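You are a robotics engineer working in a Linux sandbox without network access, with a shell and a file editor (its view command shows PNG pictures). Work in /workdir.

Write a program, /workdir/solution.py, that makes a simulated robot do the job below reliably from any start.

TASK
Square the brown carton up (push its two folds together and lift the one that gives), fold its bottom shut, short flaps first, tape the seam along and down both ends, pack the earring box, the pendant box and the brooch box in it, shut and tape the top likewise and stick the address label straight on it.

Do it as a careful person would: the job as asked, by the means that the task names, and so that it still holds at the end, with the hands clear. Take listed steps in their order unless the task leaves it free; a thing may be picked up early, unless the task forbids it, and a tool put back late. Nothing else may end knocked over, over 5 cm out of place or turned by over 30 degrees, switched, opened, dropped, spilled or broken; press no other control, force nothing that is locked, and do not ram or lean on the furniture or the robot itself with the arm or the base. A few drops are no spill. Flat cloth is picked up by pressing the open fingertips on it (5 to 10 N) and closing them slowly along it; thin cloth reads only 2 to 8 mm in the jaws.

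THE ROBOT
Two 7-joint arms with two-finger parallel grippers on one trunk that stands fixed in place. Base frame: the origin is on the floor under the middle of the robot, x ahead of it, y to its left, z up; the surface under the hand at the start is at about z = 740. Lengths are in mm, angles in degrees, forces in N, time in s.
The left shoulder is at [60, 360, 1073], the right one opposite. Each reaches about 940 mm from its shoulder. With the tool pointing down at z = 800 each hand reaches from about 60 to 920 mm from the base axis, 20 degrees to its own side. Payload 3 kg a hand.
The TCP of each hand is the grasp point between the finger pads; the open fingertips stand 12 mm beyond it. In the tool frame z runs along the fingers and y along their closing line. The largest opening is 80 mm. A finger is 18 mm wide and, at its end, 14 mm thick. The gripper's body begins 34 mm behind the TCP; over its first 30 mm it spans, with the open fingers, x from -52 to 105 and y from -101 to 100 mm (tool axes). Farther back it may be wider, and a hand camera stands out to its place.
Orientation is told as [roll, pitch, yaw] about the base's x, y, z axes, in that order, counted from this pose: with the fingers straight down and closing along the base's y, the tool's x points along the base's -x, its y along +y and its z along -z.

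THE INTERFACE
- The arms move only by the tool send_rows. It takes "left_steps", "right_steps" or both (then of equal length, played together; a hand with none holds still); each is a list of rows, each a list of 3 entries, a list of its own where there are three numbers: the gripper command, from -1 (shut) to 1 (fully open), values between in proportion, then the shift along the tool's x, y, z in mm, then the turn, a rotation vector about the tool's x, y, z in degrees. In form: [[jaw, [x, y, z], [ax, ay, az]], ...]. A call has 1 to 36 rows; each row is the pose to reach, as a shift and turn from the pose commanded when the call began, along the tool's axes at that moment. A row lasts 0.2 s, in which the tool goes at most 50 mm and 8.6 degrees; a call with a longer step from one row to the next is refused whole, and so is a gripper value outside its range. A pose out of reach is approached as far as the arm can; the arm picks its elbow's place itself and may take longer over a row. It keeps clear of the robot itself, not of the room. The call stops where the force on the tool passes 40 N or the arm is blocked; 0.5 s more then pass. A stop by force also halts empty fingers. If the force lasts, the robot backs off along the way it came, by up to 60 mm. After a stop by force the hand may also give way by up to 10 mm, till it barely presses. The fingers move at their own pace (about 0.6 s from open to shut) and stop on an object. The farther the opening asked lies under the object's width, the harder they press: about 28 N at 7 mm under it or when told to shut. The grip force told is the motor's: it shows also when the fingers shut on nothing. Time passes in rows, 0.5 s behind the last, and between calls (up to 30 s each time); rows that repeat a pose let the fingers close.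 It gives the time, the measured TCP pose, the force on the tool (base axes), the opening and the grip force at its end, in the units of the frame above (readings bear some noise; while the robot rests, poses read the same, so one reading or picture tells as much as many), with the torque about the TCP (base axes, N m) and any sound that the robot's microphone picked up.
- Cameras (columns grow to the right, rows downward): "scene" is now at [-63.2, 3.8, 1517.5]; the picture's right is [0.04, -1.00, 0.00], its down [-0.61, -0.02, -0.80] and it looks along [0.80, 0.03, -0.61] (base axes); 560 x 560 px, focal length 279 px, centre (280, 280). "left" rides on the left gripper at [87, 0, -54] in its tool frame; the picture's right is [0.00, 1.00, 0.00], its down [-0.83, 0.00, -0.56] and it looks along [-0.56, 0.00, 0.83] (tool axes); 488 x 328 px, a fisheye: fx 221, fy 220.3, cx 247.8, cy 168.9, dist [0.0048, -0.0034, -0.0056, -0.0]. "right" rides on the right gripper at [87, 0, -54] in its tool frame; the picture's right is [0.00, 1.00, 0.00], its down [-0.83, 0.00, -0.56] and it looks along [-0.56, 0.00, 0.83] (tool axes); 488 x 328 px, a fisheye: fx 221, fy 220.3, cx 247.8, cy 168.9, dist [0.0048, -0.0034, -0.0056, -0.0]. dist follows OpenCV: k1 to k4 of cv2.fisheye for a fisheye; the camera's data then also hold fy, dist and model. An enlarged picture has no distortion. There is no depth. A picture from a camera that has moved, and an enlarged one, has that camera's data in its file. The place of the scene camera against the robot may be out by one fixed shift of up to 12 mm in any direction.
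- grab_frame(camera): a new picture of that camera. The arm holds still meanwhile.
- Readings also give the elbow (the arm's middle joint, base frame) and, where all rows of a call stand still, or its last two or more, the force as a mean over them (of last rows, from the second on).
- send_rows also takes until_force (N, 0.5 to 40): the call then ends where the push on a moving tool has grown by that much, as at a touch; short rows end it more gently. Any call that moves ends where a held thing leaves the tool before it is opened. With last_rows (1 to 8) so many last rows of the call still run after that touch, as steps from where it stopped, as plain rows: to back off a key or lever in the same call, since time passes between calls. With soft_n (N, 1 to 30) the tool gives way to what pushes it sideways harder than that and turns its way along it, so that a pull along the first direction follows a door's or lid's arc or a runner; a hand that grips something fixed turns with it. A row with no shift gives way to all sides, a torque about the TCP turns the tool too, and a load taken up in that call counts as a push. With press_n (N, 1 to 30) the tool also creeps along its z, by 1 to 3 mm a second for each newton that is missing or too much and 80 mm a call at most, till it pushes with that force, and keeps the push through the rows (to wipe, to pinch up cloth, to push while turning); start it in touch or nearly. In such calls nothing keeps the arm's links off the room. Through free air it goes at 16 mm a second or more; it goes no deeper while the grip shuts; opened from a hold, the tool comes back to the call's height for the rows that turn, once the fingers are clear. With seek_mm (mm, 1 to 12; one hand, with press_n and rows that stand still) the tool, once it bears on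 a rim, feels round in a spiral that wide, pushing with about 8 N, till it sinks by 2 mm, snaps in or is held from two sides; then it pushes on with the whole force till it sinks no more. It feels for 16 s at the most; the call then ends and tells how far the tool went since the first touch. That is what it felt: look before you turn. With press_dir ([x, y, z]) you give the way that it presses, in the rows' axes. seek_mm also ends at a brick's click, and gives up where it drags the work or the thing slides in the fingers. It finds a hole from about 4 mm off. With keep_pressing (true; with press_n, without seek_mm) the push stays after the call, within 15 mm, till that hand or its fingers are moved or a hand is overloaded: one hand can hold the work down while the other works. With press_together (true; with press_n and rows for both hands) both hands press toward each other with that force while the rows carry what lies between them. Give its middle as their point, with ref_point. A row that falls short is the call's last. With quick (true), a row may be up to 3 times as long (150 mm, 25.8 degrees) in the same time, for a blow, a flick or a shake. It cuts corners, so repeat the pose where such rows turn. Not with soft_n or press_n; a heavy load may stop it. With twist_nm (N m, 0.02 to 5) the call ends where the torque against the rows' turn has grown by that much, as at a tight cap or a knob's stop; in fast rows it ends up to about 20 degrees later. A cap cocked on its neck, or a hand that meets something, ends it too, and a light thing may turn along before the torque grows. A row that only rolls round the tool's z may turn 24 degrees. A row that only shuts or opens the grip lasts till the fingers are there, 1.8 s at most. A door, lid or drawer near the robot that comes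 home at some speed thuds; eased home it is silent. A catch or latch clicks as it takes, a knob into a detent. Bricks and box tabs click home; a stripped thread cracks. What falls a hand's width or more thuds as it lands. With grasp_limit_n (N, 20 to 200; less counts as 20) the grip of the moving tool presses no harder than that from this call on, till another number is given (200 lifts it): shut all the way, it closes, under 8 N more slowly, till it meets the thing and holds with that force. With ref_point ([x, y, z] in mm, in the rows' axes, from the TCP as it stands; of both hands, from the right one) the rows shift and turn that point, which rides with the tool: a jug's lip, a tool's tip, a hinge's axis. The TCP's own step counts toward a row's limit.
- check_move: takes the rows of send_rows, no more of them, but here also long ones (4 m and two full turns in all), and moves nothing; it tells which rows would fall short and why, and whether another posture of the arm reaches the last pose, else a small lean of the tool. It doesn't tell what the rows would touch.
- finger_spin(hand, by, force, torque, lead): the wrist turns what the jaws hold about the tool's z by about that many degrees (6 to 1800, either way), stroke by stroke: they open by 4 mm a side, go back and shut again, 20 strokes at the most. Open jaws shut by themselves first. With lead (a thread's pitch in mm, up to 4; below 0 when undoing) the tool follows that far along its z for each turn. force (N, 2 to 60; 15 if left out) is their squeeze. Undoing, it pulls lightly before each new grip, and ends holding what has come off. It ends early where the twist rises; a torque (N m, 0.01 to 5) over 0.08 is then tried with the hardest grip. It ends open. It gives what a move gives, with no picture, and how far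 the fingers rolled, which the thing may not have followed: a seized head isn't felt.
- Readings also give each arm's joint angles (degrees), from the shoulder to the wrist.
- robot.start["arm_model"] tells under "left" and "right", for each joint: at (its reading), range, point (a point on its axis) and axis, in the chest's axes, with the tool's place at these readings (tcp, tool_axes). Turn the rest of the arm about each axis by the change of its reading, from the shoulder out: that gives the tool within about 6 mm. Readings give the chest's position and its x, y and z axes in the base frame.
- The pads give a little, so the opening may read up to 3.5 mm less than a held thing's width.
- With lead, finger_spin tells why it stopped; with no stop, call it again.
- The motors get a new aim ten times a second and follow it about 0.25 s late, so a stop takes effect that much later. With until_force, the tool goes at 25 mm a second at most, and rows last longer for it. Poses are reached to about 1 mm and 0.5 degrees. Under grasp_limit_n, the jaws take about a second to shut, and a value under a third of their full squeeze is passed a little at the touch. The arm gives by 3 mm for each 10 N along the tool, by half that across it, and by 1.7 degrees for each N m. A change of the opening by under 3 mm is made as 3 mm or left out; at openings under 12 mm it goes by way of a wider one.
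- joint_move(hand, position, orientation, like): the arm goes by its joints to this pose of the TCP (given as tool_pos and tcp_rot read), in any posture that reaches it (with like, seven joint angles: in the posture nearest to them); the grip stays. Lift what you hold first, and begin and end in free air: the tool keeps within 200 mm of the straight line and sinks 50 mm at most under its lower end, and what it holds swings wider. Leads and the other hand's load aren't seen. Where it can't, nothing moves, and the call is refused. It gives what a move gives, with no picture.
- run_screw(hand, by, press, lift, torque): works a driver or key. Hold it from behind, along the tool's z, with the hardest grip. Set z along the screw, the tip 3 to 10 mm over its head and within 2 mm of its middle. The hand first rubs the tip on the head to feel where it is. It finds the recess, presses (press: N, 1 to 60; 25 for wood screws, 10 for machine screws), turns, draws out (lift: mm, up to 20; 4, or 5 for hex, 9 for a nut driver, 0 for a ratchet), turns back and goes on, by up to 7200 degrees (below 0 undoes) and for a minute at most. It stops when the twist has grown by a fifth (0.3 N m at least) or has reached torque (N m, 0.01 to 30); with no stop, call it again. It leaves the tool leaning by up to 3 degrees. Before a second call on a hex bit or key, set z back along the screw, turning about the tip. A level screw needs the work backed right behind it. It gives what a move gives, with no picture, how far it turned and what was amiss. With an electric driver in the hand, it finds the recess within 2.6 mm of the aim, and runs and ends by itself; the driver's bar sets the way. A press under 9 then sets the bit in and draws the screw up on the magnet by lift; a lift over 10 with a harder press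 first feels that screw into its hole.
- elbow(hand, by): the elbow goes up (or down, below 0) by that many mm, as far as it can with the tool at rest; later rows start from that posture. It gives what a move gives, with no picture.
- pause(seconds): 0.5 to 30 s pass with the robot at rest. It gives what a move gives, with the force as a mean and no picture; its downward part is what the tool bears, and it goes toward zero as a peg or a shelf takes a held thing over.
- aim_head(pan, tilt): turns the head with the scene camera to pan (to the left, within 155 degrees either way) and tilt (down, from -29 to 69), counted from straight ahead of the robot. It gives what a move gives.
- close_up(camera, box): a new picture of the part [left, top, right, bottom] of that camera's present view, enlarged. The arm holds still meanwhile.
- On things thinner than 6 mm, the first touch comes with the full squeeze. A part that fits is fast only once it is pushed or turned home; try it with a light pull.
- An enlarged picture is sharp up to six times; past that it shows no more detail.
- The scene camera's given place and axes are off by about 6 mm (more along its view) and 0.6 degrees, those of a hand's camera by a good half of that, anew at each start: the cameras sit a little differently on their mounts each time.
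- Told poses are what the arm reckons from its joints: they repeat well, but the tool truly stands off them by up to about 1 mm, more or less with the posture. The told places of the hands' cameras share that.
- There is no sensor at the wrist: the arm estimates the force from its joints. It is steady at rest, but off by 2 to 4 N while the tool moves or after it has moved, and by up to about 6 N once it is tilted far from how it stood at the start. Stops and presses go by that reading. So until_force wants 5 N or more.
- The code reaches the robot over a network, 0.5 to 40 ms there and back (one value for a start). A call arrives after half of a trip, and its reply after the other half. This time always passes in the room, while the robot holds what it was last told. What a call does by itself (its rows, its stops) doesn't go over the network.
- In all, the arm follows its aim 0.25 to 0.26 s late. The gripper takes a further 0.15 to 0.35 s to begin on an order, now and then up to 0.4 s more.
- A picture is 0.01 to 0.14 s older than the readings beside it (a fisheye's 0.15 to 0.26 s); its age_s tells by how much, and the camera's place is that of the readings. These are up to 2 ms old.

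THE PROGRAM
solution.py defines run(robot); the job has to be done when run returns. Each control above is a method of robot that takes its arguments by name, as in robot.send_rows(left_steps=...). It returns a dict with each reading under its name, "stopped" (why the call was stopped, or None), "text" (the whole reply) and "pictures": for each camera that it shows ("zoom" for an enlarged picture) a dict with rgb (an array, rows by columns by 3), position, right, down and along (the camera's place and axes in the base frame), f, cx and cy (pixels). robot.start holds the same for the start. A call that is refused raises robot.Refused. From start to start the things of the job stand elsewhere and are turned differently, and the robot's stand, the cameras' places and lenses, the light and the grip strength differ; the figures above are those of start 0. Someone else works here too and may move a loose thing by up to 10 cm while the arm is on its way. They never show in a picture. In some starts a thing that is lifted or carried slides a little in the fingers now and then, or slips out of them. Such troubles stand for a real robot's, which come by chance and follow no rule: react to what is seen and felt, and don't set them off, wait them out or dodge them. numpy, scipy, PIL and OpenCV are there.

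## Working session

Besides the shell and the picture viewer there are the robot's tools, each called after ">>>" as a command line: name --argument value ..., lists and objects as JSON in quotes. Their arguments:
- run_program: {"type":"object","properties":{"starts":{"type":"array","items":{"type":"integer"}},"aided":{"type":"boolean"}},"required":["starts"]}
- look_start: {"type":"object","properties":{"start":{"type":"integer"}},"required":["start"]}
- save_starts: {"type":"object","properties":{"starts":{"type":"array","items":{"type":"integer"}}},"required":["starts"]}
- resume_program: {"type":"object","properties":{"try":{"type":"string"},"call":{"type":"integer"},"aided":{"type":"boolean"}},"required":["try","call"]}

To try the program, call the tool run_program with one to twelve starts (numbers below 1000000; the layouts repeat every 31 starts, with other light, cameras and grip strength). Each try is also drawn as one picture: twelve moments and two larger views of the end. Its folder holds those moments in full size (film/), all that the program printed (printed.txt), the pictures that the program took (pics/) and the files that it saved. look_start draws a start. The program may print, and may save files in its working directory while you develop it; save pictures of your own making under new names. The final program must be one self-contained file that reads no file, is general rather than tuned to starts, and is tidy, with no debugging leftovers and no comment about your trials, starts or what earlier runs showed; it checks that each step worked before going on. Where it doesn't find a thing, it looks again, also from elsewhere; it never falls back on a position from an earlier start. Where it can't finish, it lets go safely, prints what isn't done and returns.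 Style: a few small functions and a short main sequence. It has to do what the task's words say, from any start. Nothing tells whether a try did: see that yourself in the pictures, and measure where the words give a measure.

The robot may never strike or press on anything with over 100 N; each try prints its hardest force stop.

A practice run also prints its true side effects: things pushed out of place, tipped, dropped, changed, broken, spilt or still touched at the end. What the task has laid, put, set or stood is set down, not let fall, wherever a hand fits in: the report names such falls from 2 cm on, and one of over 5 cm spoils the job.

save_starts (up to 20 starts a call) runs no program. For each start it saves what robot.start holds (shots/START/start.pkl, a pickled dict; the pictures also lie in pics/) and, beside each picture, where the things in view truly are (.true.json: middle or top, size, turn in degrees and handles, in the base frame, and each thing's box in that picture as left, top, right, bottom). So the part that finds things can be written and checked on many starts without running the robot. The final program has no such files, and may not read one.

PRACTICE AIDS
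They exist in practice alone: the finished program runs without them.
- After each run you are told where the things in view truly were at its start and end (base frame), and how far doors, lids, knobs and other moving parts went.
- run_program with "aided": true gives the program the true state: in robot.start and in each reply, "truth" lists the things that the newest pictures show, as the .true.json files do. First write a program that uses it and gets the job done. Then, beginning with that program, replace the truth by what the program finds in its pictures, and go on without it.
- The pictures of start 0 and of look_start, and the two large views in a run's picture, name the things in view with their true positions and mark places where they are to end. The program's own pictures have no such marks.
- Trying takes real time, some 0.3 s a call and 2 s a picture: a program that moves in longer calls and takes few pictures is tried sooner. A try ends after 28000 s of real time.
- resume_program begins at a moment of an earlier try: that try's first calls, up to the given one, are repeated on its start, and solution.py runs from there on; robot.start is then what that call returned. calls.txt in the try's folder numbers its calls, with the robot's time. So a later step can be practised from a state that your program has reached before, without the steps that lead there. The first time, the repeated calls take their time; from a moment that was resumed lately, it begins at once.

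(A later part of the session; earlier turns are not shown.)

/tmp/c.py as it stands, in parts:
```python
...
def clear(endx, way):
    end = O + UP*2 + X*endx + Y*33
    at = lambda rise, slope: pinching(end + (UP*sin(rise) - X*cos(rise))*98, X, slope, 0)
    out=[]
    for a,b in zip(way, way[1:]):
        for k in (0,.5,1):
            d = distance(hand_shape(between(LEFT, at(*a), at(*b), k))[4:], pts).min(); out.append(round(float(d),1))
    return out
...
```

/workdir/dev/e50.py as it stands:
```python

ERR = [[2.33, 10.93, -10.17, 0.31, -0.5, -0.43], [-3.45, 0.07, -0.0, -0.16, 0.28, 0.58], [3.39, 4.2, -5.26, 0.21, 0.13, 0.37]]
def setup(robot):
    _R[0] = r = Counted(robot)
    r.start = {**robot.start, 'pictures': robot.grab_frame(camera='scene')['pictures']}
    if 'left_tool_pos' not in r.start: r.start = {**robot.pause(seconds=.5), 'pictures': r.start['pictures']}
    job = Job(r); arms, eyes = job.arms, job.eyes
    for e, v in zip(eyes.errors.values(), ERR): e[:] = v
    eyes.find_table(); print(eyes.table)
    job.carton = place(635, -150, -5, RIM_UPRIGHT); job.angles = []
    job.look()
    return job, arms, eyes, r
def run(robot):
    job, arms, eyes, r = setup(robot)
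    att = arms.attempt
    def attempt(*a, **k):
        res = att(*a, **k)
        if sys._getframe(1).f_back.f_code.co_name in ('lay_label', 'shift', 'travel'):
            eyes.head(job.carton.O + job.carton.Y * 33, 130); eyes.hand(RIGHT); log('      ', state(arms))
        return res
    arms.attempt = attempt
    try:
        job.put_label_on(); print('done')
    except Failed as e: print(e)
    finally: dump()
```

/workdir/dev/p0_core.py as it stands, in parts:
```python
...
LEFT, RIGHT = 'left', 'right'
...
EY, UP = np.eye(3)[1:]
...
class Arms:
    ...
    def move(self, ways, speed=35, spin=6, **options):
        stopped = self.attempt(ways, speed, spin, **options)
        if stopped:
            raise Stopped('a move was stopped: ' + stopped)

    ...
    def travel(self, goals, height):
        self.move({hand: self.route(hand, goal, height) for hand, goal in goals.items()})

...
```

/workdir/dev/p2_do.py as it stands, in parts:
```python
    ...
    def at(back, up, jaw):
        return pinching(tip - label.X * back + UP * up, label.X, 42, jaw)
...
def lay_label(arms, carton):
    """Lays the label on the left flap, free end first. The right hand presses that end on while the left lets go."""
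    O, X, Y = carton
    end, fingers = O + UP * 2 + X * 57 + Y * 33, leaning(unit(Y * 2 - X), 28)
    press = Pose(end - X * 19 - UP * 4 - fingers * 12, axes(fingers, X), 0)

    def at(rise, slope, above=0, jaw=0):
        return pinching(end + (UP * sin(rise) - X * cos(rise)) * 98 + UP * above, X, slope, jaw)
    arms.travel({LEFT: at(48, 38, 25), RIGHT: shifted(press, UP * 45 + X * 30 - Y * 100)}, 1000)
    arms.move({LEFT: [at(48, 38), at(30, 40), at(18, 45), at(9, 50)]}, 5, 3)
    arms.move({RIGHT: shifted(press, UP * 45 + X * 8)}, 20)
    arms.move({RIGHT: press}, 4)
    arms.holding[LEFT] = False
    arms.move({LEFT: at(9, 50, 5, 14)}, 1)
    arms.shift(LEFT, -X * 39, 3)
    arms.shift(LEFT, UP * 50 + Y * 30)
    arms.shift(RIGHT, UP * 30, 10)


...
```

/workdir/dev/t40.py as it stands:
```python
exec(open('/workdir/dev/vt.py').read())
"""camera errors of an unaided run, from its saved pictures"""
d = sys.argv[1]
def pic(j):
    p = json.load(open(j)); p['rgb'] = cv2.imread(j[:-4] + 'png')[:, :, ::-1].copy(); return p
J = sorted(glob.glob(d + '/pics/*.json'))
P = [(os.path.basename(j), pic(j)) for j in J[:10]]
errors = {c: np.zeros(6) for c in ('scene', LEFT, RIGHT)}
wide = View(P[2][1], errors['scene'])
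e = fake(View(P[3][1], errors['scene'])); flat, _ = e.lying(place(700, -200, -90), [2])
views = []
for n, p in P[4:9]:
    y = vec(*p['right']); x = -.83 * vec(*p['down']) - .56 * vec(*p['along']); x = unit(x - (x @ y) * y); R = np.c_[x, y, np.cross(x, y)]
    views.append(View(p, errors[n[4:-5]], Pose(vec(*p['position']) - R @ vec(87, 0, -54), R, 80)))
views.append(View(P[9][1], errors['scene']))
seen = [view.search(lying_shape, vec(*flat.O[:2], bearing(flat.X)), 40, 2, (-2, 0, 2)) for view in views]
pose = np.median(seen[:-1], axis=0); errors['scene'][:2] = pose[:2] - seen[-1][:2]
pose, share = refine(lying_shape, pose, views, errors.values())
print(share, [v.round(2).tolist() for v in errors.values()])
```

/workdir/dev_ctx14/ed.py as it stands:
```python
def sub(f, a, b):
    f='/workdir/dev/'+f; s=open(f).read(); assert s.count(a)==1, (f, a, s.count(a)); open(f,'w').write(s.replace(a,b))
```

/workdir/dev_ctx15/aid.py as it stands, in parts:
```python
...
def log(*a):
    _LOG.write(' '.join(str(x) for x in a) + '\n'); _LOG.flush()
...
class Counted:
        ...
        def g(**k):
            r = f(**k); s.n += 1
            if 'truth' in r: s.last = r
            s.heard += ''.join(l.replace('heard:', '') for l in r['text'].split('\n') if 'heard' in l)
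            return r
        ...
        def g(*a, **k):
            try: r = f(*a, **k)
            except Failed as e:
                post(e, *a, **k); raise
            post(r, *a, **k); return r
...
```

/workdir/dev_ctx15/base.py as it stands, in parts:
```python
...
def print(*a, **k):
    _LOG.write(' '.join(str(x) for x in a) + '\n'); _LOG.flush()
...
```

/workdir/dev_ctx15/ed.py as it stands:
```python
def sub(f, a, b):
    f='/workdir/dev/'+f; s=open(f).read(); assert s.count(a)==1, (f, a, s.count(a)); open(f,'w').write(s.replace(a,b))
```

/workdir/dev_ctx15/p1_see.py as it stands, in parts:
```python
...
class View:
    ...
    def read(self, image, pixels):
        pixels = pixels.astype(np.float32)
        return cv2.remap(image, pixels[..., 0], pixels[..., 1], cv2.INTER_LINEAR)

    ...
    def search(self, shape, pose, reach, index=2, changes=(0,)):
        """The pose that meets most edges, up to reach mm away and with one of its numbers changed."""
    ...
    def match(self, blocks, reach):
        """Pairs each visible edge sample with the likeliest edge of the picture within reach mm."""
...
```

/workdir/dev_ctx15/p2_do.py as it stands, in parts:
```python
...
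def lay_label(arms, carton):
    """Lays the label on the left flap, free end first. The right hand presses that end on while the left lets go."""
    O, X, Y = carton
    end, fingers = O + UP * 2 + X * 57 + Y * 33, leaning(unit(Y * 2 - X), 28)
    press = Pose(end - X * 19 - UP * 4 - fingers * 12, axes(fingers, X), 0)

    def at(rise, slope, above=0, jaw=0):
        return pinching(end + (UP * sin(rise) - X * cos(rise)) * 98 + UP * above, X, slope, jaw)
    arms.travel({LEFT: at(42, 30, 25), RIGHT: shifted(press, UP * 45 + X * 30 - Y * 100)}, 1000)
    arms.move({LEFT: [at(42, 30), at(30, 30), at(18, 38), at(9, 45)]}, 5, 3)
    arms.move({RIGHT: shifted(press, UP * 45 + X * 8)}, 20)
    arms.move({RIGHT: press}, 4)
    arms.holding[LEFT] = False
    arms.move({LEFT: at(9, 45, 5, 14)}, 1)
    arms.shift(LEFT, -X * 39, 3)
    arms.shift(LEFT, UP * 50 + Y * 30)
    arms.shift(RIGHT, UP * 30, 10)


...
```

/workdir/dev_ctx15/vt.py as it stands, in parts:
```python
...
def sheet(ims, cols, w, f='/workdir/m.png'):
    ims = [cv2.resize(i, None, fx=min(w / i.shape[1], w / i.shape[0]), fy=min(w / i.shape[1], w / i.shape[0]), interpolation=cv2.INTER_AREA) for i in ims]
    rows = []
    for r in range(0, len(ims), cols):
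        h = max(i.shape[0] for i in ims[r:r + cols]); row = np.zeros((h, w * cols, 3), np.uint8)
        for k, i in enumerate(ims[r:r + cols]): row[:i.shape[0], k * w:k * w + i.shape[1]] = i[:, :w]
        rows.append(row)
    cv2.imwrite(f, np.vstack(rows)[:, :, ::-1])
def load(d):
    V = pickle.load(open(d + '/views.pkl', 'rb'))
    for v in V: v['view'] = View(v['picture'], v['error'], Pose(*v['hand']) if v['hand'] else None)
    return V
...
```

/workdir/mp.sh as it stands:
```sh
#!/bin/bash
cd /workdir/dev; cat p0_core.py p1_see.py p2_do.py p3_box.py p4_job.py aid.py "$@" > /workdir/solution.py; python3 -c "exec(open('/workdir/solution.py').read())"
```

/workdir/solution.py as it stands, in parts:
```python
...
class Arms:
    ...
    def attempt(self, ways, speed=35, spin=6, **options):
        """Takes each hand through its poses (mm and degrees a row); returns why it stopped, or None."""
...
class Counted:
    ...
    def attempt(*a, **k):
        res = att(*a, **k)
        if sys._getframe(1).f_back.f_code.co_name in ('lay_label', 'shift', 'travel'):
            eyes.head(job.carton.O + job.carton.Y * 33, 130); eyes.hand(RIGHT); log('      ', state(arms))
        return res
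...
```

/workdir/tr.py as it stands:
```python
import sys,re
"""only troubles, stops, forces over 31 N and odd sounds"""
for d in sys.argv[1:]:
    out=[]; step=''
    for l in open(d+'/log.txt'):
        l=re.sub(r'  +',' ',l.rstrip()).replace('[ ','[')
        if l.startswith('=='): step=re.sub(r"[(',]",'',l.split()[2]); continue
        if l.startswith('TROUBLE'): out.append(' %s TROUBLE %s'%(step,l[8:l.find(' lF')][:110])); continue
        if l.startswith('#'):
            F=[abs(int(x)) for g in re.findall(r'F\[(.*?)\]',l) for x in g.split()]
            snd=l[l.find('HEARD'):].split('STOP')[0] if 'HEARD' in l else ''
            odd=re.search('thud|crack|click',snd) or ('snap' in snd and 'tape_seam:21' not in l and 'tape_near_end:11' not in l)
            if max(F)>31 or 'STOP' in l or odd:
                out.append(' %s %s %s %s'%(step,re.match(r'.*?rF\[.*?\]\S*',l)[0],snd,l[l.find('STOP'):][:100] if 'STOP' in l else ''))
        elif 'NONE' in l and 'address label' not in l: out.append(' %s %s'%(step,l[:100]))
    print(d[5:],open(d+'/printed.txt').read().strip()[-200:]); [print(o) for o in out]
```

```bash
cd /workdir && grep -v "^      " runs/098_start234/log.txt | sed 's/Bt=.*bro:\([0-9]*,-2\)/bro:\1/; s/ear:.*add/add/' | cut -c1-160
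```

```text
#2 park:3 lF[0 -2 -1]w80 rF[1 1 0]w80 Ft=90 Rt=90 bro:634,-216,792/176/90 add:812,129,815/-77/0 red:789,-511,769/8/0   
   see #3 s standing [ 639 -140   -5] 0.75,0.82,0.82 err [-0.1 -0.5 -0.8]
   see #4 address label NONE 0.26 None
   see #5 s address label [817 128  12] 0.48,0.98 err [ 4.5 -1.4 -0.9]
#6 take_label:6 lF[-1 1 -1]w34 rF[0 1 0]w80 bro:634,-216,792/176/90 add:812,129,815/-77/0 red:789,-511,769/8/0 06:05:57  
#10 take_label:7 lF[-3 2 0]w34 rF[0 1 0]w80 bro:634,-216,792/176/90 add:812,129,815/-77/0 red:789,-511,769/8/0 06:06:00  
#11 take_label:8 lF[5 2 4]w1 rF[0 1 0]w80 bro:634,-216,792/176/90 add:820,130,827/-78/0 red:789,-511,769/8/0 06:06:02  
#12 grip:5 lF[5 1 4]w1 rF[0 1 0]w80 bro:634,-216,792/176/90 add:821,130,827/-78/0 red:789,-511,769/8/0   
#13 take_label:10 lF[-1 1 -2]w0g25 rF[1 0 0]w80 bro:634,-216,792/176/90 add:767,119,880/-78/53 red:789,-511,769/8/0 06:06:10  
#15 lay_label:8 lF[0 0 -2]w0g25 rF[1 0 0]w0 bro:634,-216,792/176/90 add:663,-107,910/-95/48 red:789,-511,769/8/0 06:06:20  
#19 lay_label:9 lF[0 0 6]w0g24 rF[1 0 1]w0 bro:630,-216,792/175/90 add:644,-106,859/-95/0 red:789,-511,769/8/0 06:06:28  
#23 lay_label:10 lF[1 0 5]w0g25 rF[2 0 0]w0 bro:630,-216,792/175/90 add:644,-106,859/-95/0 red:789,-511,769/8/0 06:06:34  
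#27 lay_label:11 lF[1 1 5]w0g25 rF[-2 -2 18]w0 bro:630,-216,792/176/90 add:644,-106,859/-95/0 red:789,-511,769/8/0 06:06:42  
#31 lay_label:13 lF[0 0 -2]w14 rF[-1 -2 18]w0 bro:630,-216,792/176/90 add:642,-106,857/-95/0 red:789,-511,769/8/0 06:06:48  
#35 lay_label:14 lF[-1 1 0]w14 rF[2 1 17]w0 bro:630,-216,792/176/90 add:638,-106,845/-95/0 red:789,-511,769/8/0 06:06:54  
#39 lay_label:15 lF[-2 2 -1]w14 rF[1 0 18]w0 bro:630,-216,792/176/90 add:638,-106,845/-95/0 red:789,-511,769/8/0 06:06:58  
#43 lay_label:16 lF[-1 2 0]w14 rF[1 3 -2]w0 bro:630,-217,792/176/90 add:637,-106,845/-95/0 red:789,-511,769/8/0 06:07:01  
#47 park:3 lF[1 -2 0]w77 rF[2 2 1]w80 Ft=90 Rt=90 bro:630,-217,792/176/90 add:637,-106,845/-95/0 red:789,-511,769/8/0   
   see #48 s standing [ 634 -140   -5] 0.73,0.81,0.82 err [-0.9  0.2 -0.8]
   see #49 s address label [ 639 -106   -5] 1.00 err [ 1.7 -0.4  0. ]
```

```bash
cd /workdir && cat >> /tmp/c.py <<'E'
print(clear(49, [(48,38),(30,40),(18,43),(9,45)]))
print(clear(47, [(46,35),(30,38),(18,42),(9,45)]))
E
python3 /tmp/c.py | tail -2
python3 - <<'E'
exec(open('/workdir/dev/ed.py').read())
sub('p2_do.py', "arms.travel({LEFT: at(48, 38, 25), RIGHT", "arms.travel({LEFT: at(46, 35, 25), RIGHT")
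sub('p2_do.py', "    arms.move({LEFT: [at(48, 38), at(30, 40), at(18, 45), at(9, 50)]}, 5, 3)", "    for _p in [at(46, 35), at(38, 36.5), at(30, 38), at(24, 40), at(18, 42), at(13, 43.5), at(9, 45)]: arms.move({LEFT: _p}, 5, 3)")
sub('p2_do.py', "at(9, 50, 5, 14)", "at(9, 45, 5, 14)")
sub('p2_do.py', "O + UP * 2 + X * 57 + Y * 33", "O + UP * 2 + X * 48 + Y * 33")
E
./mp.sh e50.py
```

```text
[20.1, 15.6, 17.1, 17.1, 16.2, 15.0, 15.0, 12.2, 9.3]
[13.0, 13.1, 15.6, 15.6, 15.8, 15.2, 15.2, 13.1, 10.7]
```

>>> resume_program --try "094_start234" --call 382 --aided true

```text
start 234: the program ran to its end; ended at 939 s after 74 calls; force stops 0; side effects: none; picture: runs/099_start234/film.png
truly, at the start (base frame, mm): brown carton middle [691.0, -157.0, 742.0], turned -94.0 degrees; earring box middle [645.0, 122.0, 755.0], turned 70.0 degrees; brown carton inside top [646.0, -154.0, 818.0], turned -94.0 degrees; pendant box middle [607.0, 253.0, 754.0], turned -72.0 degrees; brooch box middle [717.0, 11.0, 756.0], turned -74.0 degrees; address label middle [812.0, 129.0, 815.0], turned -77.0 degrees; brown carton back bottom flap middle [590.0, -300.0, 751.0], turned to 0.0 degrees (shut 90.0, open 0.0); brown carton front bottom flap middle [602.0, -150.0, 742.0], turned to 0.0 degrees (shut 90.0, open 0.0); brown carton left bottom flap middle [609.0, -116.0, 748.0], turned to 0.0 degrees (shut 90.0, open 0.0); brown carton back wall middle [679.0, -307.0, 751.0], turned to 178.0 degrees (shut 90.0, open 0.0); brown carton left wall middle [693.0, -122.0, 748.0], turned to 2.0 degrees (shut 90.0, open 0.0); brown carton back top flap middle [768.0, -314.0, 751.0], turned to 0.0 degrees (shut 90.0, open 0.0); brown carton front top flap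 middle [779.0, -164.0, 742.0], turned to 0.0 degrees (shut 90.0, open 0.0); label feeder middle [838.0, 134.0, 777.0], turned -77.0 degrees; brown carton left top flap middle [778.0, -129.0, 748.0], turned to 0.0 degrees (shut 90.0, open 0.0); red tape gun middle [777.0, -512.0, 769.0], turned 8.0 degrees
truly, at the end (base frame, mm): brown carton middle [631.0, -216.0, 792.0], turned 175.0 degrees; address label middle [629.0, -105.0, 845.0], turned -95.0 degrees; brown carton front top flap middle [634.0, -178.0, 843.0], turned to 90.2 degrees (shut 90.0, open 0.0); brown carton right top flap middle [562.0, -133.0, 839.0], turned to 90.0 degrees (shut 90.0, open 0.0); red tape gun middle [789.0, -511.0, 769.0], turned 8.0 degrees; brown carton right wall middle [523.0, -131.0, 792.0], turned to 88.1 degrees (shut 90.0, open 0.0)
truly, parts that move: brown carton back bottom flap turns from 90 (shut) to 0 (open) degrees: 0 at the start, 0 to 90 on the way, 90 at the end; brown carton front bottom flap turns from 90 (shut) to 0 (open) degrees: 0 at the start, 0 to 0 on the way, 0 at the end; brown carton left bottom flap turns from 90 (shut) to 0 (open) degrees: 0 at the start, 0 to 89.7 on the way, 89.7 at the end; brown carton back wall turns from 90 (shut) to 0 (open) degrees: 178 at the start, 91.9 to 178 on the way, 91.9 at the end; brown carton left wall turns from 90 (shut) to 0 (open) degrees: 2 at the start, 2 to 88.1 on the way, 88.1 at the end; brown carton back top flap turns from 90 (shut) to 0 (open) degrees: 0 at the start, 0 to 90.3 on the way, 90.3 at the end; brown carton front top flap turns from 90 (shut) to 0 (open) degrees: 0 at the start, 0 to 90.3 on the way, 90.2 at the end; brown carton left top flap turns from 90 (shut) to 0 (open) degrees: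 0 at the start, 0 to 90 on the way, 90 at the end
Table(front=537, left=361)
done
```

```bash
cd /workdir && grep -v "^      " runs/099_start234/log.txt | sed 's/Bt=.*bro:\([0-9]*,-2\)/bro:\1/; s/ear:.*add/add/; s/red:.*//' | cut -c1-160 | tail -22
```

```text
#6 take_label:6 lF[-1 1 -2]w34 rF[1 0 1]w80 bro:634,-216,792/176/90 add:812,129,815/-77/0 
#10 take_label:7 lF[-2 2 -3]w34 rF[1 1 1]w80 bro:634,-216,792/176/90 add:812,129,815/-77/0 
#11 take_label:8 lF[6 2 4]w1 rF[1 1 1]w80 bro:634,-216,792/176/90 add:820,130,827/-78/0 
#12 grip:5 lF[5 2 4]w1 rF[1 1 1]w80 bro:634,-216,792/176/90 add:820,130,827/-78/0 
#13 take_label:10 lF[-1 1 -3]w0g25 rF[1 0 1]w80 bro:634,-216,792/176/90 add:766,119,880/-78/53 
#15 lay_label:8 lF[-2 1 -2]w0g25 rF[1 2 0]w0 bro:634,-216,792/176/90 add:652,-106,910/-95/45 
#19 lay_label:9 lF[-2 3 -2]w0g25 rF[0 2 0]w0 bro:634,-216,792/176/90 add:652,-106,884/-95/47 
#23 lay_label:9 lF[0 1 0]w0g25 rF[0 2 0]w0 bro:634,-216,792/176/90 add:647,-106,879/-95/38 
#27 lay_label:9 lF[-1 2 -2]w0g25 rF[0 2 0]w0 bro:634,-216,792/176/90 add:644,-106,873/-95/31 
#31 lay_label:9 lF[-1 1 -2]w0g25 rF[0 2 0]w0 bro:634,-216,792/176/90 add:641,-105,869/-95/25 
#35 lay_label:9 lF[-1 1 -2]w0g25 rF[0 2 0]w0 bro:634,-216,792/176/90 add:638,-106,865/-95/19 
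#39 lay_label:9 lF[-2 2 0]w0g25 rF[0 2 0]w0 bro:634,-216,792/176/90 add:637,-105,861/-95/5 
#43 lay_label:9 lF[-1 0 4]w0g26 rF[0 2 0]w0 bro:633,-216,792/176/90 add:635,-105,859/-95/0 
#47 lay_label:10 lF[0 0 4]w0g25 rF[1 0 0]w0 bro:633,-216,793/176/90 add:635,-105,859/-95/0 
#51 lay_label:11 lF[0 -1 2]w0g25 rF[-3 2 19]w0 bro:632,-216,792/175/90 add:635,-105,858/-95/0 
#55 lay_label:13 lF[0 2 0]w14 rF[-2 2 19]w0 bro:632,-216,792/175/90 add:634,-105,856/-95/0 
#59 lay_label:14 lF[0 0 -3]w14 rF[-2 2 18]w0 bro:632,-216,792/175/90 add:630,-105,845/-95/0 
#63 lay_label:15 lF[0 0 -1]w14 rF[-2 1 19]w0 bro:632,-216,792/175/90 add:630,-105,845/-95/0 
#67 lay_label:16 lF[-1 0 -1]w14 rF[2 2 0]w0 bro:631,-216,792/175/90 add:629,-105,845/-95/0 
#71 park:3 lF[0 -3 1]w77 rF[3 1 0]w80 Ft=90 Rt=90 bro:631,-216,792/175/90 add:629,-105,845/-95/0 
   see #72 s standing [ 636 -140   -5] 0.75,0.82,0.82 err [-1.7 -0.4  0.2]
   see #73 s address label [ 631 -105   -5] 1.00 err [ 1.5 -0.4 -0.1]
```

```bash
cd /workdir && python3 - <<'E'
exec(open('/workdir/dev/ed.py').read())
sub('p2_do.py', "    for _p in [at(46, 35), at(38, 36.5), at(30, 38), at(24, 40), at(18, 42), at(13, 43.5), at(9, 45)]: arms.move({LEFT: _p}, 5, 3)", "    arms.move({LEFT: [at(46, 35), at(30, 38), at(18, 42), at(9, 45)]}, 5, 3)")
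sub('p2_do.py', "O + UP * 2 + X * 48 + Y * 33", "O + UP * 2 + X * 52 + Y * 33")
sub('p2_do.py', "    arms.move({RIGHT: press}, 4)\n", "    arms.attempt({RIGHT: press}, 4)     # once the label sticks, the only way out is on\n")
E
./final.sh; cp solution.py sol_v3.py; sed -n 305,400p runs/094_start233/calls.txt | awk '{printf "%s:%s:%s ", $1,$2,substr($4,1,5)}'; ls runs/094_start233/pics | grep png | tail -22 | tr '\n' ' '; cat dev/e42.py
```

```text
305:457.6:send_ 306:459.9:send_ 307:461.9:send_ 308:463.0:send_ 309:463.0:close 310:470.1:send_ 311:475.6:send_ 312:481.1:send_ 313:482.6:send_ 314:484.4:send_ 315:487.1:send_ 316:489.1:send_ 317:491.8:send_ 318:493.8:send_ 319:500.6:send_ 320:501.8:send_ 321:503.5:send_ 322:504.9:send_ 323:510.4:send_ 324:511.6:joint 325:512.7:send_ 326:512.8:close 327:515.3:close 328:517.6:send_ 329:518.6:pause 330:518.6:grab_ 331:520.6:send_ 332:521.6:pause 333:521.6:grab_ 334:524.7:send_ 335:527.0:send_ 336:528.9:send_ 337:529.9:send_ 338:529.9:close 339:537.0:send_ 340:541.9:send_ 341:547.4:send_ 342:549.1:send_ 343:551.0:send_ 344:553.0:send_ 345:554.9:send_ 346:559.9:send_ 347:560.6:joint 348:561.8:send_ 349:561.8:close 350:564.5:close 351:566.6:send_ 352:567.7:pause 353:567.7:grab_ 354:569.5:send_ 355:570.5:pause 356:570.6:grab_ 357:572.8:send_ 358:573.8:pause 359:573.8:grab_ 360:576.8:send_ 361:577.8:pause 362:577.8:grab_ 363:579.6:send_ 364:580.7:pause 365:580.7:grab_ 366:582.5:send_ 367:585.2:send_ 368:586.5:send_ 369:588.5:send_ 370:591.2:send_ 295_zoom.png 296_zoom.png 306_zoom.png 315_zoom.png 324_zoom.png 332_zoom.png 333_zoom.png 336_right.png 340_right.png 345_zoom.png 364_zoom.png 365_zoom.png 368_right.png 371_right.png 376_zoom.png 388_zoom.png 389_zoom.png 392_right.png 396_right.png 399_right.png 402_right.png 405_right.png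 
def setup(robot):
    _R[0] = r = Counted(robot)
    r.start = {**robot.pause(seconds=.5), 'pictures': robot.grab_frame(camera='scene')['pictures']}
    job = Job(r); arms, eyes = job.arms, job.eyes
    for e, v in zip(eyes.errors.values(), ([-4.1, 4.9, -3.8, -0.3, 0.3, 0.1], [0.3, 4.0, -3.3, -0.0, -0.1, 0.1], [-3.3, 2.4, -4.0, 0.3, -0.2, -0.2])): e[:] = v
    eyes.table = Table(535, 310)
    job.carton = place(635, -176, -5, RIM_BOTTOM_UP); job.angles = [45, 90, 44, 90]
    job.look()
    return job, arms, eyes, r
def run(robot):
    job, arms, eyes, r = setup(robot)
    _bring = bring_gun; drops = list(DROPS)
    def bring(arms, carton):
        if not drops: raise Failed('done')
        got = []
        mv = arms.move; arms.move = lambda ways, *a, **k: got.extend([ways[RIGHT]] if isinstance(ways[RIGHT], Pose) else ways[RIGHT])
        _bring(arms, carton); arms.move = mv
        path = arms.sample({RIGHT: got}, 35, 6)[RIGHT]; n = int(drops.pop(0) * len(path))
        arms.move({RIGHT: path[:n]}, 35.1, 6.1); at = arms.aim[RIGHT].p
        arms.grip(RIGHT, 40); job.let_go()
        eyes.head(vec(740, -300, TABLE), 400); _KEPT[-1]['tag'] = 'dropped'
        t = truth(r.last).get('red tape gun')
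        print('DROP', n, len(path), at, np.sum(np.linalg.norm(np.diff([p.p for p in path[:n]], axis=0), axis=1)).round(), t and (t['centre'], t['yaw'], t.get('tilt')))
        raise Stopped('dropped')
    globals()['bring_gun'] = bring
    try: job.do(job.tape)
    except Failed as e: print(e)
    finally: dump()
```

```bash
cd /workdir && python3 - <<'E'
exec(open('/workdir/dev/vt.py').read())
d='runs/094_start233/pics/'
ims=[cv2.imread(d+n+'.png')[:,:,::-1] for n in ('336_right','340_right','345_zoom','364_zoom','371_right','388_zoom','389_zoom','399_right','405_right')]
sheet(ims,3,400)
E
python3 dev/t40.py runs/094_start233; python3 - <<'E'
import json,glob
for s in (16,):
    for f in glob.glob(f'/workdir/shots/{s}/pics/000_*.true.json'):
        for t in json.load(open(f))['things']:
            if 'gun' in t['name'] or 'roll' in t['name'] or 'leaf' in t['name']: print(t)
E
```

```text
0.8909754825247783 [[5.42, -5.94, -3.89, -0.17, 0.3, -0.15], [-0.2, 3.57, 3.87, -0.11, 0.09, 0.16], [-1.23, 0.86, 2.02, 0.06, -0.25, 0.31]]
```

View /workdir/m.png

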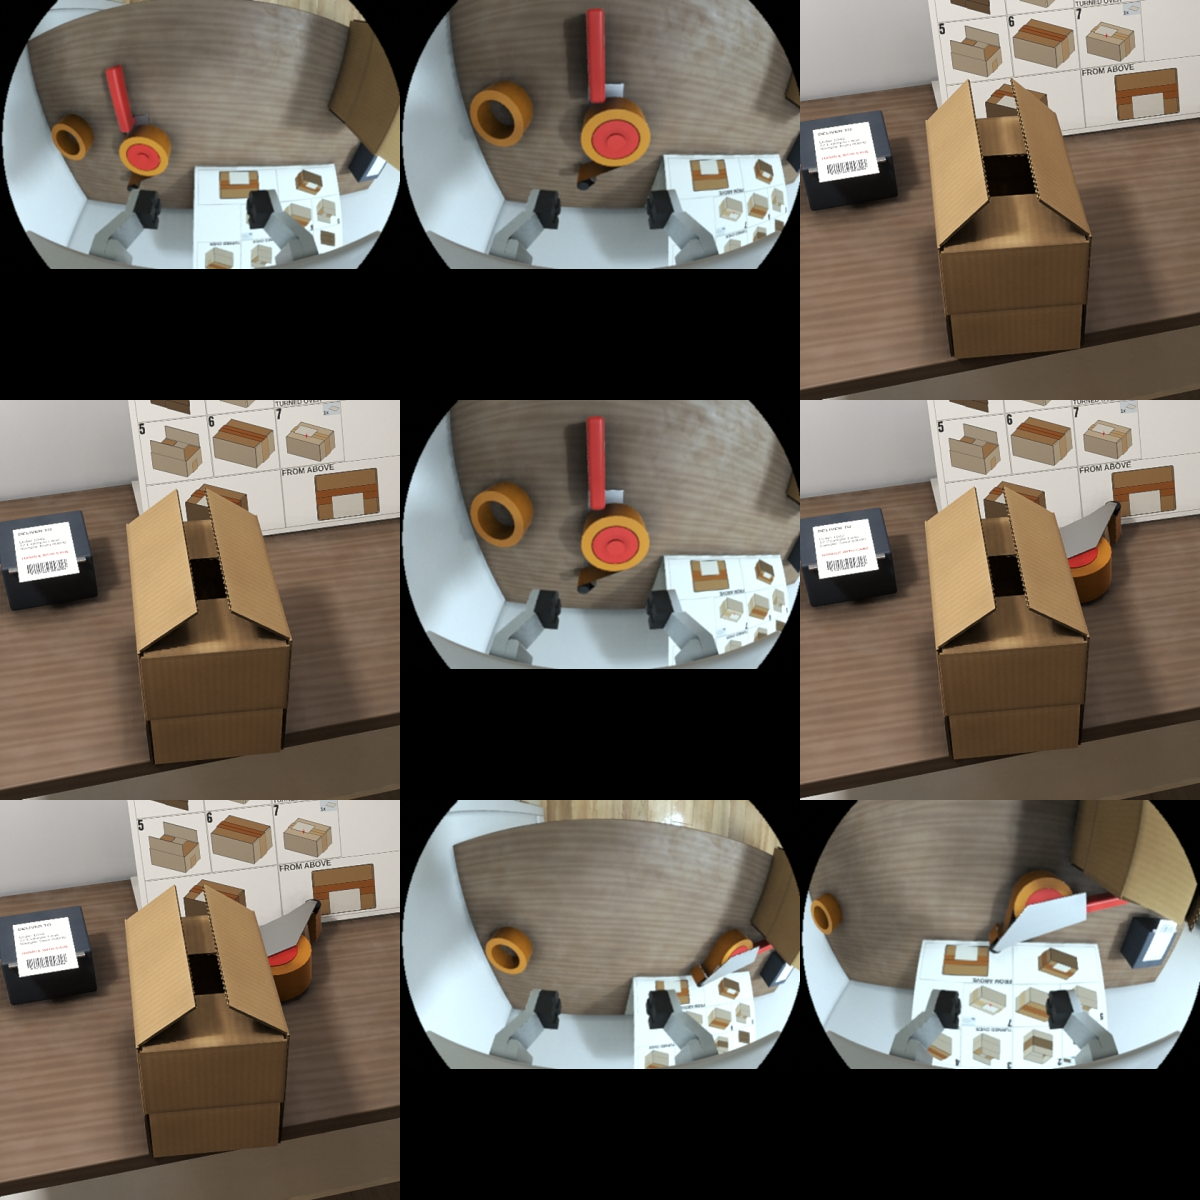

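```bash
cd /workdir && ls -d runs/08[4-9]* runs/09[0-3]* | sed 's/_.*//' | uniq -c | tr '\n' ' '; cat > dev/t41.py <<'E'
import re, sys, glob, numpy as np
from collections import defaultdict, OrderedDict
D = OrderedDict()
for d in sys.argv[1:]:
    last = None; stage = ''; seen = defaultdict(int); top = False
    for l in open(d + '/log.txt'):
        if l.startswith('== '):
            stage = l.split()[2]; seen = defaultdict(int); top = top or stage == 'open_wide'
        m = re.match(r'#\d+ (\w+:\d+) lF\[(.*?)\].*?rF\[(.*?)\]', l)
        if not m: continue
        c = re.search(r'bro:(-?\d+),(-?\d+),(\d+)/(-?\d+)/(\d+)', l); c = c and np.array(c.groups(), float)
        mv = 0 if c is None or last is None else np.linalg.norm((c - last)[:3]); last = c if c is not None else last
        F = [np.linalg.norm(np.array(g.split(), float)) for g in m.groups()[1:]]
        D.setdefault((('T ' if top else 'B ') + stage[:9], m[1]), []).append((*F, mv, int(d.split('start')[1])))
for k, v in D.items():
    v = np.array(v); med, mx = np.median(v[:, :3], 0), v[:, :3].max(0)
    if (mx[:2] > np.maximum(med[:2] + 7, 9)).any() or mx[:2].max() > 27 or (mx[2] > med[2] + 5 and med[2] < 15):
        print('%-12s %-22s n%3d  L %2d/%2d R %2d/%2d  move %2d/%3d ' % (*k, len(v), med[0], mx[0], med[1], mx[1], med[2], mx[2]), v[v[:, :3].argmax(0), 3].astype(int))
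E
python3 dev/t41.py runs/086_* runs/093_*
```

```text
     12 runs/084      12 runs/085      12 runs/086       1 runs/087       1 runs/088       1 runs/089       1 runs/090       1 runs/091      12 runs/092      12 runs/093 B look_roun  park:3                 n 97  L  1/ 4 R  2/ 4  move  0/211  [222 232 195]
B look_roun  calibrate:8            n120  L  1/ 5 R  1/ 4  move  0/335  [222 232 204]
B bring_nea  drag_flat:6            n 36  L  2/13 R 11/14  move  0/  1  [223 200 246]
B bring_nea  drag_flat:8            n 36  L  2/10 R 10/14  move 42/155  [232 194 204]
B open_up    raise_fold:14          n 26  L 25/29 R 26/28  move  2/  3  [245 193 194]
B open_up    raise_fold:15          n 26  L  9/12 R  5/ 8  move  5/ 13  [247 193 196]
B open_up    let_go:6               n  8  L  3/10 R  2/ 3  move 14/ 36  [196 194 193]
B open_up    park:3                 n 30  L  1/ 2 R  1/ 3  move  0/ 70  [226 200 193]
B open_up    raise_fold:16          n 24  L  9/11 R  1/ 4  move  1/ 13  [195 194 196]
B square_up  break_creases:5        n 32  L  4/ 9 R  3/13  move  3/  8  [204 197 193]
B square_up  break_creases:6        n 32  L  5/13 R  7/19  move  6/ 22  [204 204 197]
B square_up  break_creases:7        n 29  L  3/12 R  8/12  move  2/ 21  [197 204 197]
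B square_up  grip:5                 n 20  L  2/ 7 R  2/11  move  1/ 85  [204 204 206]
B square_up  let_go:6               n 20  L  2/ 5 R  2/ 4  move  0/ 23  [197 200 193]
B square_up  park:3                 n 44  L  1/ 3 R  2/ 4  move  0/ 22  [193 200 205]
B square_up  break_creases:11       n 81  L  3/12 R 21/26  move  0/  1  [197 204 193]
B square_up  break_creases:12       n 27  L  2/ 7 R 22/26  move  0/ 10  [197 204 193]
B square_up  break_creases:13       n 27  L  2/ 5 R 22/27  move  0/  1  [197 204 204]
B square_up  break_creases:15       n119  L  2/ 5 R  8/24  move  1/ 14  [222 222 197]
B tape       tape_seam:8            n 24  L  1/ 4 R  6/13  move  1/  1  [222 197 193]
B tape       tape_near_end:6        n 24  L 25/30 R  3/ 7  move  1/  1  [246 205 193]
B tape       tape_near_end:8        n 24  L 25/30 R  6/14  move  1/  1  [246 237 229]
B tape       tape_near_end:9        n 24  L 24/31 R 10/18  move  1/  2  [246 237 237]
B tape       tape_near_end:10       n 24  L 24/30 R  9/14  move  0/  5  [246 203 237]
B tape       tape_near_end:11       n 24  L 24/30 R  8/12  move  0/  1  [246 206 193]
B tape       tape_near_end:12       n 24  L 24/30 R  5/ 8  move  0/  1  [246 237 203]
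T open_wide  spread_long_flaps:9    n 27  L  5/ 8 R  5/ 9  move  4/ 12  [195 196 206]
T ('earring  grip:5                 n105  L  2/ 4 R  1/ 4  move  0/  8  [206 232 222]
T turn_seam  grip:5                 n 46  L  2/ 5 R  1/ 4  move  1/  6  [226 203 242]
T shut_long  fold_long_flaps:9      n 26  L  9/20 R  8/24  move  8/ 13  [202 247 206]
T tape       tape_seam:6            n 26  L 15/18 R  5/14  move  0/  1  [229 200 202]
T tape       let_go:6               n 10  L  2/16 R  3/ 6  move  0/  0  [195 195 193]
T tape       tape_seam:8            n 23  L  2/ 3 R  5/14  move  0/  0  [203 200 193]
T tape       tape_seam:9            n 23  L  2/ 3 R  6/14  move  0/  0  [226 200 193]
T tape       tape_near_end:6        n 23  L 27/30 R  3/ 6  move  0/  0  [229 205 193]
T tape       tape_near_end:8        n 23  L 25/29 R  5/10  move  1/  1  [246 206 194]
T tape       tape_near_end:9        n 23  L 24/27 R  9/14  move  1/  3  [246 206 247]
T tape       tape_near_end:10       n 23  L 24/27 R  9/15  move  1/  2  [204 223 202]
T tape       tape_near_end:11       n 23  L 24/27 R  8/13  move  0/  1  [204 206 194]
T tape       tape_near_end:12       n 23  L 24/27 R  5/ 8  move  0/  0  [204 194 193]
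T put_label  take_label:6           n 28  L  3/17 R  2/ 4  move  0/  1  [193 237 193]
T put_label  grip:5                 n 35  L  5/13 R  2/ 3  move  0/  0  [226 193 193]
B shut_shor  let_go:6               n  4  L  3/ 6 R  1/ 2  move  8/ 17  [194 194 197]
B tape       let_go:6               n 14  L  2/17 R  5/ 7  move  0/  1  [194 200 194]
T open_wide  let_go:6               n  8  L  2/ 2 R  1/ 2  move 11/ 24  [202 196 202]
B shut_long  grip:5                 n  2  L  5/ 8 R  5/ 7  move  6/ 12  [196 196 196]
T shut_shor  let_go:6               n  2  L  3/ 4 R  2/ 2  move  6/ 13  [200 200 200]
```

```bash
cd /workdir && python3 tr.py runs/086_* runs/093_* | cut -c1-170 | head -70
```

```text
086_start193 ow 4 (left hand): the force on the tool passed its limit at 51 N (the readings are from after the stop); the commanded pose is now the measured one. Not done
 open_up TROUBLE a move was stopped: INJECTED raise_fold:15
 open_up #149 park:3 lF[0 0 -1]w80 rF[2 0 1]w80 HEARD thud 
 square_up #167 break_creases:7 lF[1 3 1]w80 rF[0 -5 1]w37  STOP stopped in row 2 (left hand): the force on the tool passed its limit at 40 N (the readings are 
 square_up TROUBLE a move was stopped: stopped in row 2 (left hand): the force on the tool passed its limit at 40 N (the readings
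 shut_long_flaps TROUBLE a move was stopped: INJECTED fold_long_flaps:9
 tape TROUBLE a move was stopped: INJECTED tape_seam:6
 tape #436 put_down:2 lF[-1 2 -1]w43 rF[0 0 -2]w22g35 HEARD snap 
 put_label_on TROUBLE the label is not on the carton
 put_label_on #514 take_label:6 lF[-1 3 -2]w33 rF[1 -1 1]w80  STOP stopped in row 24 (left hand): the force on the tool passed its limit at 40 N (the readings are
 put_label_on TROUBLE a move was stopped: stopped in row 24 (left hand): the force on the tool passed its limit at 40 N (the reading
 put_label_on #526 take_label:6 lF[0 3 0]w34 rF[-1 -3 2]w80  STOP stopped in row 24 (left hand): the force on the tool passed its limit at 40 N (the readings are
 put_label_on TROUBLE a move was stopped: stopped in row 24 (left hand): the force on the tool passed its limit at 40 N (the reading
 put_label_on #538 take_label:6 lF[-1 3 0]w34 rF[2 0 -1]w80  STOP stopped in row 24 (left hand): the force on the tool passed its limit at 40 N (the readings are
 put_label_on TROUBLE a move was stopped: stopped in row 24 (left hand): the force on the tool passed its limit at 40 N (the reading
 put_label_on #549 take_label:6 lF[-3 3 -2]w34 rF[0 -1 2]w80  STOP stopped in row 24 (left hand): the force on the tool passed its limit at 40 N (the readings are
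 put_label_on TROUBLE a move was stopped: stopped in row 24 (left hand): the force on the tool passed its limit at 40 N (the reading
 put_label_on #562 take_label:7 lF[-2 1 -4]w34 rF[0 -2 2]w80  STOP stopped in row 4 (left hand): the force on the tool passed its limit at 51 N (the readings are 
 put_label_on TROUBLE a move was stopped: stopped in row 4 (left hand): the force on the tool passed its limit at 51 N (the readings
086_start194 The carton is packed, taped and labelled.
 open_up TROUBLE a move was stopped: INJECTED raise_fold:16
 shut_short_flaps TROUBLE a move was stopped: INJECTED fold_short_flaps:10
 tape TROUBLE a move was stopped: INJECTED tape_seam:6
 tape #238 put_down:2 lF[0 1 1]w43 rF[1 -1 -5]w22g21 HEARD snap 
 tape #239 put_down:3 lF[0 0 0]w43 rF[1 0 -2]w22g21  STOP stopped in row 5 (right hand): the force on the tool changed by as much as was asked; the comma
086_start195 The carton is packed, taped and labelled.
 open_up TROUBLE a move was stopped: INJECTED raise_fold:16
 open_wide TROUBLE a move was stopped: INJECTED spread_long_flaps:9
 tape TROUBLE a move was stopped: INJECTED tape_seam:6
 tape #693 put_down:2 lF[2 0 -2]w43 rF[0 2 -4]w22g38 HEARD snap 
086_start196 The carton is packed, taped and labelled.
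 open_up TROUBLE a move was stopped: INJECTED raise_fold:15
 open_up #113 park:3 lF[1 1 1]w80 rF[0 1 0]w80 HEARD thud 
 shut_long_flaps TROUBLE a move was stopped: INJECTED fold_long_flaps:9
 open_wide TROUBLE a move was stopped: INJECTED spread_long_flaps:9
 tape #393 take:3 lF[0 2 -1]w78 rF[-1 1 0]w45  STOP stopped in row 9 (right hand): the force on the tool changed by as much as was asked; the comma
 tape TROUBLE a move was stopped: stopped in row 9 (right hand): the force on the tool changed by as much as was asked; the 
086_start197 The carton is packed, taped and labelled.
 square_up TROUBLE a move was stopped: INJECTED break_creases:6
 shut_short_flaps TROUBLE a move was stopped: INJECTED fold_short_flaps:10
 earring TROUBLE a move was stopped: INJECTED swivel:15
086_start199 se the lying carton is not to be seen. Not done: square the carton up, fold the bottom shut, tape the bottom, pack the boxes, fold the top shut, tape the top
 bring_near #102 put_down:3 lF[-1 -2 -1]w44g6 rF[1 0 0]w80  STOP stopped in row 5 (left hand): the force on the tool changed by as much as was asked; the comman
 square_up TROUBLE a move was stopped: INJECTED break_creases:15
 square_up  see #152 lying NONE 0.31,0.30,0.40,0.33,0.44,0.22 the lying carton is not to be seen
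 square_up TROUBLE the lying carton is not to be seen
086_start200 The carton is packed, taped and labelled.
 bring_near  see #109 earring box NONE 0.36 the earring box is no longer where it was
 bring_near TROUBLE the earring box is no longer where it was
 square_up TROUBLE a move was stopped: INJECTED break_creases:6
 tape #301 bring_gun:8 lF[-2 1 6]w32 rF[0 1 -1]w0g15  STOP stopped in row 6 (right hand): the held thing left the tool; the commanded pose is now the meas
 tape TROUBLE a move was stopped: stopped in row 6 (right hand): the held thing left the tool; the commanded pose is now the
 tape TROUBLE a move was stopped: INJECTED tape_seam:6
 tape #334 put_down:2 lF[-1 0 -1]w43 rF[-3 2 -6]w22g20 HEARD snap 
 tape #335 put_down:3 lF[-1 1 -1]w43 rF[0 4 -3]w22g20  STOP stopped in row 5 (right hand): the force on the tool changed by as much as was asked; the comma
 shut_short_flaps TROUBLE a move was stopped: INJECTED fold_short_flaps:10
086_start202 The carton is packed, taped and labelled.
 bring_near  see #80 earring box NONE 0.32 the earring box is no longer where it was
 bring_near TROUBLE the earring box is no longer where it was
 square_up TROUBLE a move was stopped: INJECTED break_creases:15
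 turn_seam_ahead TROUBLE a move was stopped: INJECTED swivel:15
 open_wide TROUBLE a move was stopped: INJECTED spread_long_flaps:9
086_start203 The carton is packed, taped and labelled.
 square_up TROUBLE a move was stopped: INJECTED break_creases:15
 turn_seam_ahead TROUBLE a move was stopped: INJECTED swivel:15
 shut_long_flaps TROUBLE a move was stopped: INJECTED fold_long_flaps:9
086_start204 The carton is packed, taped and labelled.
 bring_near  see #98 earring box NONE 0.37 the earring box is no longer where it was
 bring_near TROUBLE the earring box is no longer where it was
 bring_near #149 put_down:2 lF[0 1 0]w42g0 rF[-1 0 1]w80 HEARD thud  STOP stopped in row 16 (left hand): the held thing left the tool; the commanded pose is now the meas
```

```bash
cd /workdir && python3 - <<'E'
import glob,re,os
n=0
for d in sorted(glob.glob('runs/0[6-9]*_start*')):
    f=d+'/log.txt'
    if not os.path.exists(f): continue
    L=open(f).read().split('\n')
    if not any('look_round' in l for l in L[:3]): continue
    n+=1; stage=''
    res=open(d+'/printed.txt').read().strip().split('\n')[-1][:50]
    for l in L:
        if l.startswith('== '): stage=' '.join(l.split()[2:4])[:16]
        if 'held thing left' in l and l.startswith('#'):
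            m=re.search(r'row (\d+)',l)
            print(d[5:],stage,l.split()[1],'row',m[1],res)
print(n)
E
```

```text
060_start37 bring_near t=57 put_down:2 row 4 Stopped because not to be seen: pendant box. Not d
060_start45 ('brooch box',) pack:8 row 6 Stopped because the controller broke the call off;
060_start60 stand t=345 put_down:2 row 5 The carton is packed, taped and labelled.
060_start80 ('earring box',) pack:8 row 5 The carton is packed, taped and labelled.
061_start101 bring_near t=53 put_down:2 row 5 The carton is packed, taped and labelled.
061_start102 bring_near t=58 put_down:2 row 9 The carton is packed, taped and labelled.
061_start122 ('earring box',) lower_in:7 row 14 The carton is packed, taped and labelled.
061_start93 tape t=322 tape_seam:6 row 28 Stopped because the tape gun is not to be seen. No
072_start106 tape t=336 tape_seam:6 row 32 Stopped because the tape gun is not to be seen. No
072_start112 ('pendant box',) pack:8 row 8 The carton is packed, taped and labelled.
072_start112 ('pendant box',) pack:8 row 6 The carton is packed, taped and labelled.
072_start116 bring_near t=58 put_down:2 row 6 Stopped because a move was stopped: left hand out 
072_start117 tape t=805 tape:9 row 4 The carton is packed, taped and labelled.
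072_start118 bring_near t=58 put_down:2 row 23 The carton is packed, taped and labelled.
079_start124 ('brooch box',) lower_in:7 row 8 Stopped because the tape gun is not to be seen. No
079_start124 tape t=821 tape_seam:6 row 20 Stopped because the tape gun is not to be seen. No
079_start147 bring_near t=56 take:6 row 2 The carton is packed, taped and labelled.
079_start147 tape t=878 hold_gun_aside:1 row 8 The carton is packed, taped and labelled.
084_start172 tape t=745 put_down:2 row 12 The carton is packed, taped and labelled.
084_start172 put_gun_back t=9 lay_gun_down:1 row 4 The carton is packed, taped and labelled.
084_start178 bring_near t=58 put_down:2 row 7 The carton is packed, taped and labelled.
084_start179 tape t=335 put_down:2 row 11 The carton is packed, taped and labelled.
084_start179 ('pendant box',) pack:8 row 5 The carton is packed, taped and labelled.
084_start179 ('brooch box',) pack:8 row 8 The carton is packed, taped and labelled.
084_start180 bring_near t=57 put_down:2 row 6 The carton is packed, taped and labelled.
084_start180 ('pendant box',) pack:8 row 4 The carton is packed, taped and labelled.
086_start200 tape t=523 bring_gun:8 row 6 The carton is packed, taped and labelled.
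086_start204 bring_near t=59 put_down:2 row 16 The carton is packed, taped and labelled.
086_start206 tape t=425 bring_gun:8 row 6 The carton is packed, taped and labelled.
086_start206 ('earring box',) lower_in:7 row 10 The carton is packed, taped and labelled.
092_start216 ('brooch box',) pack:8 row 6 The carton is packed, taped and labelled.
093_start223 bring_near t=55 put_down:2 row 7 The carton is packed, taped and labelled.
093_start226 bring_near t=75 put_down:2 row 4 The carton is packed, taped and labelled.
108
```

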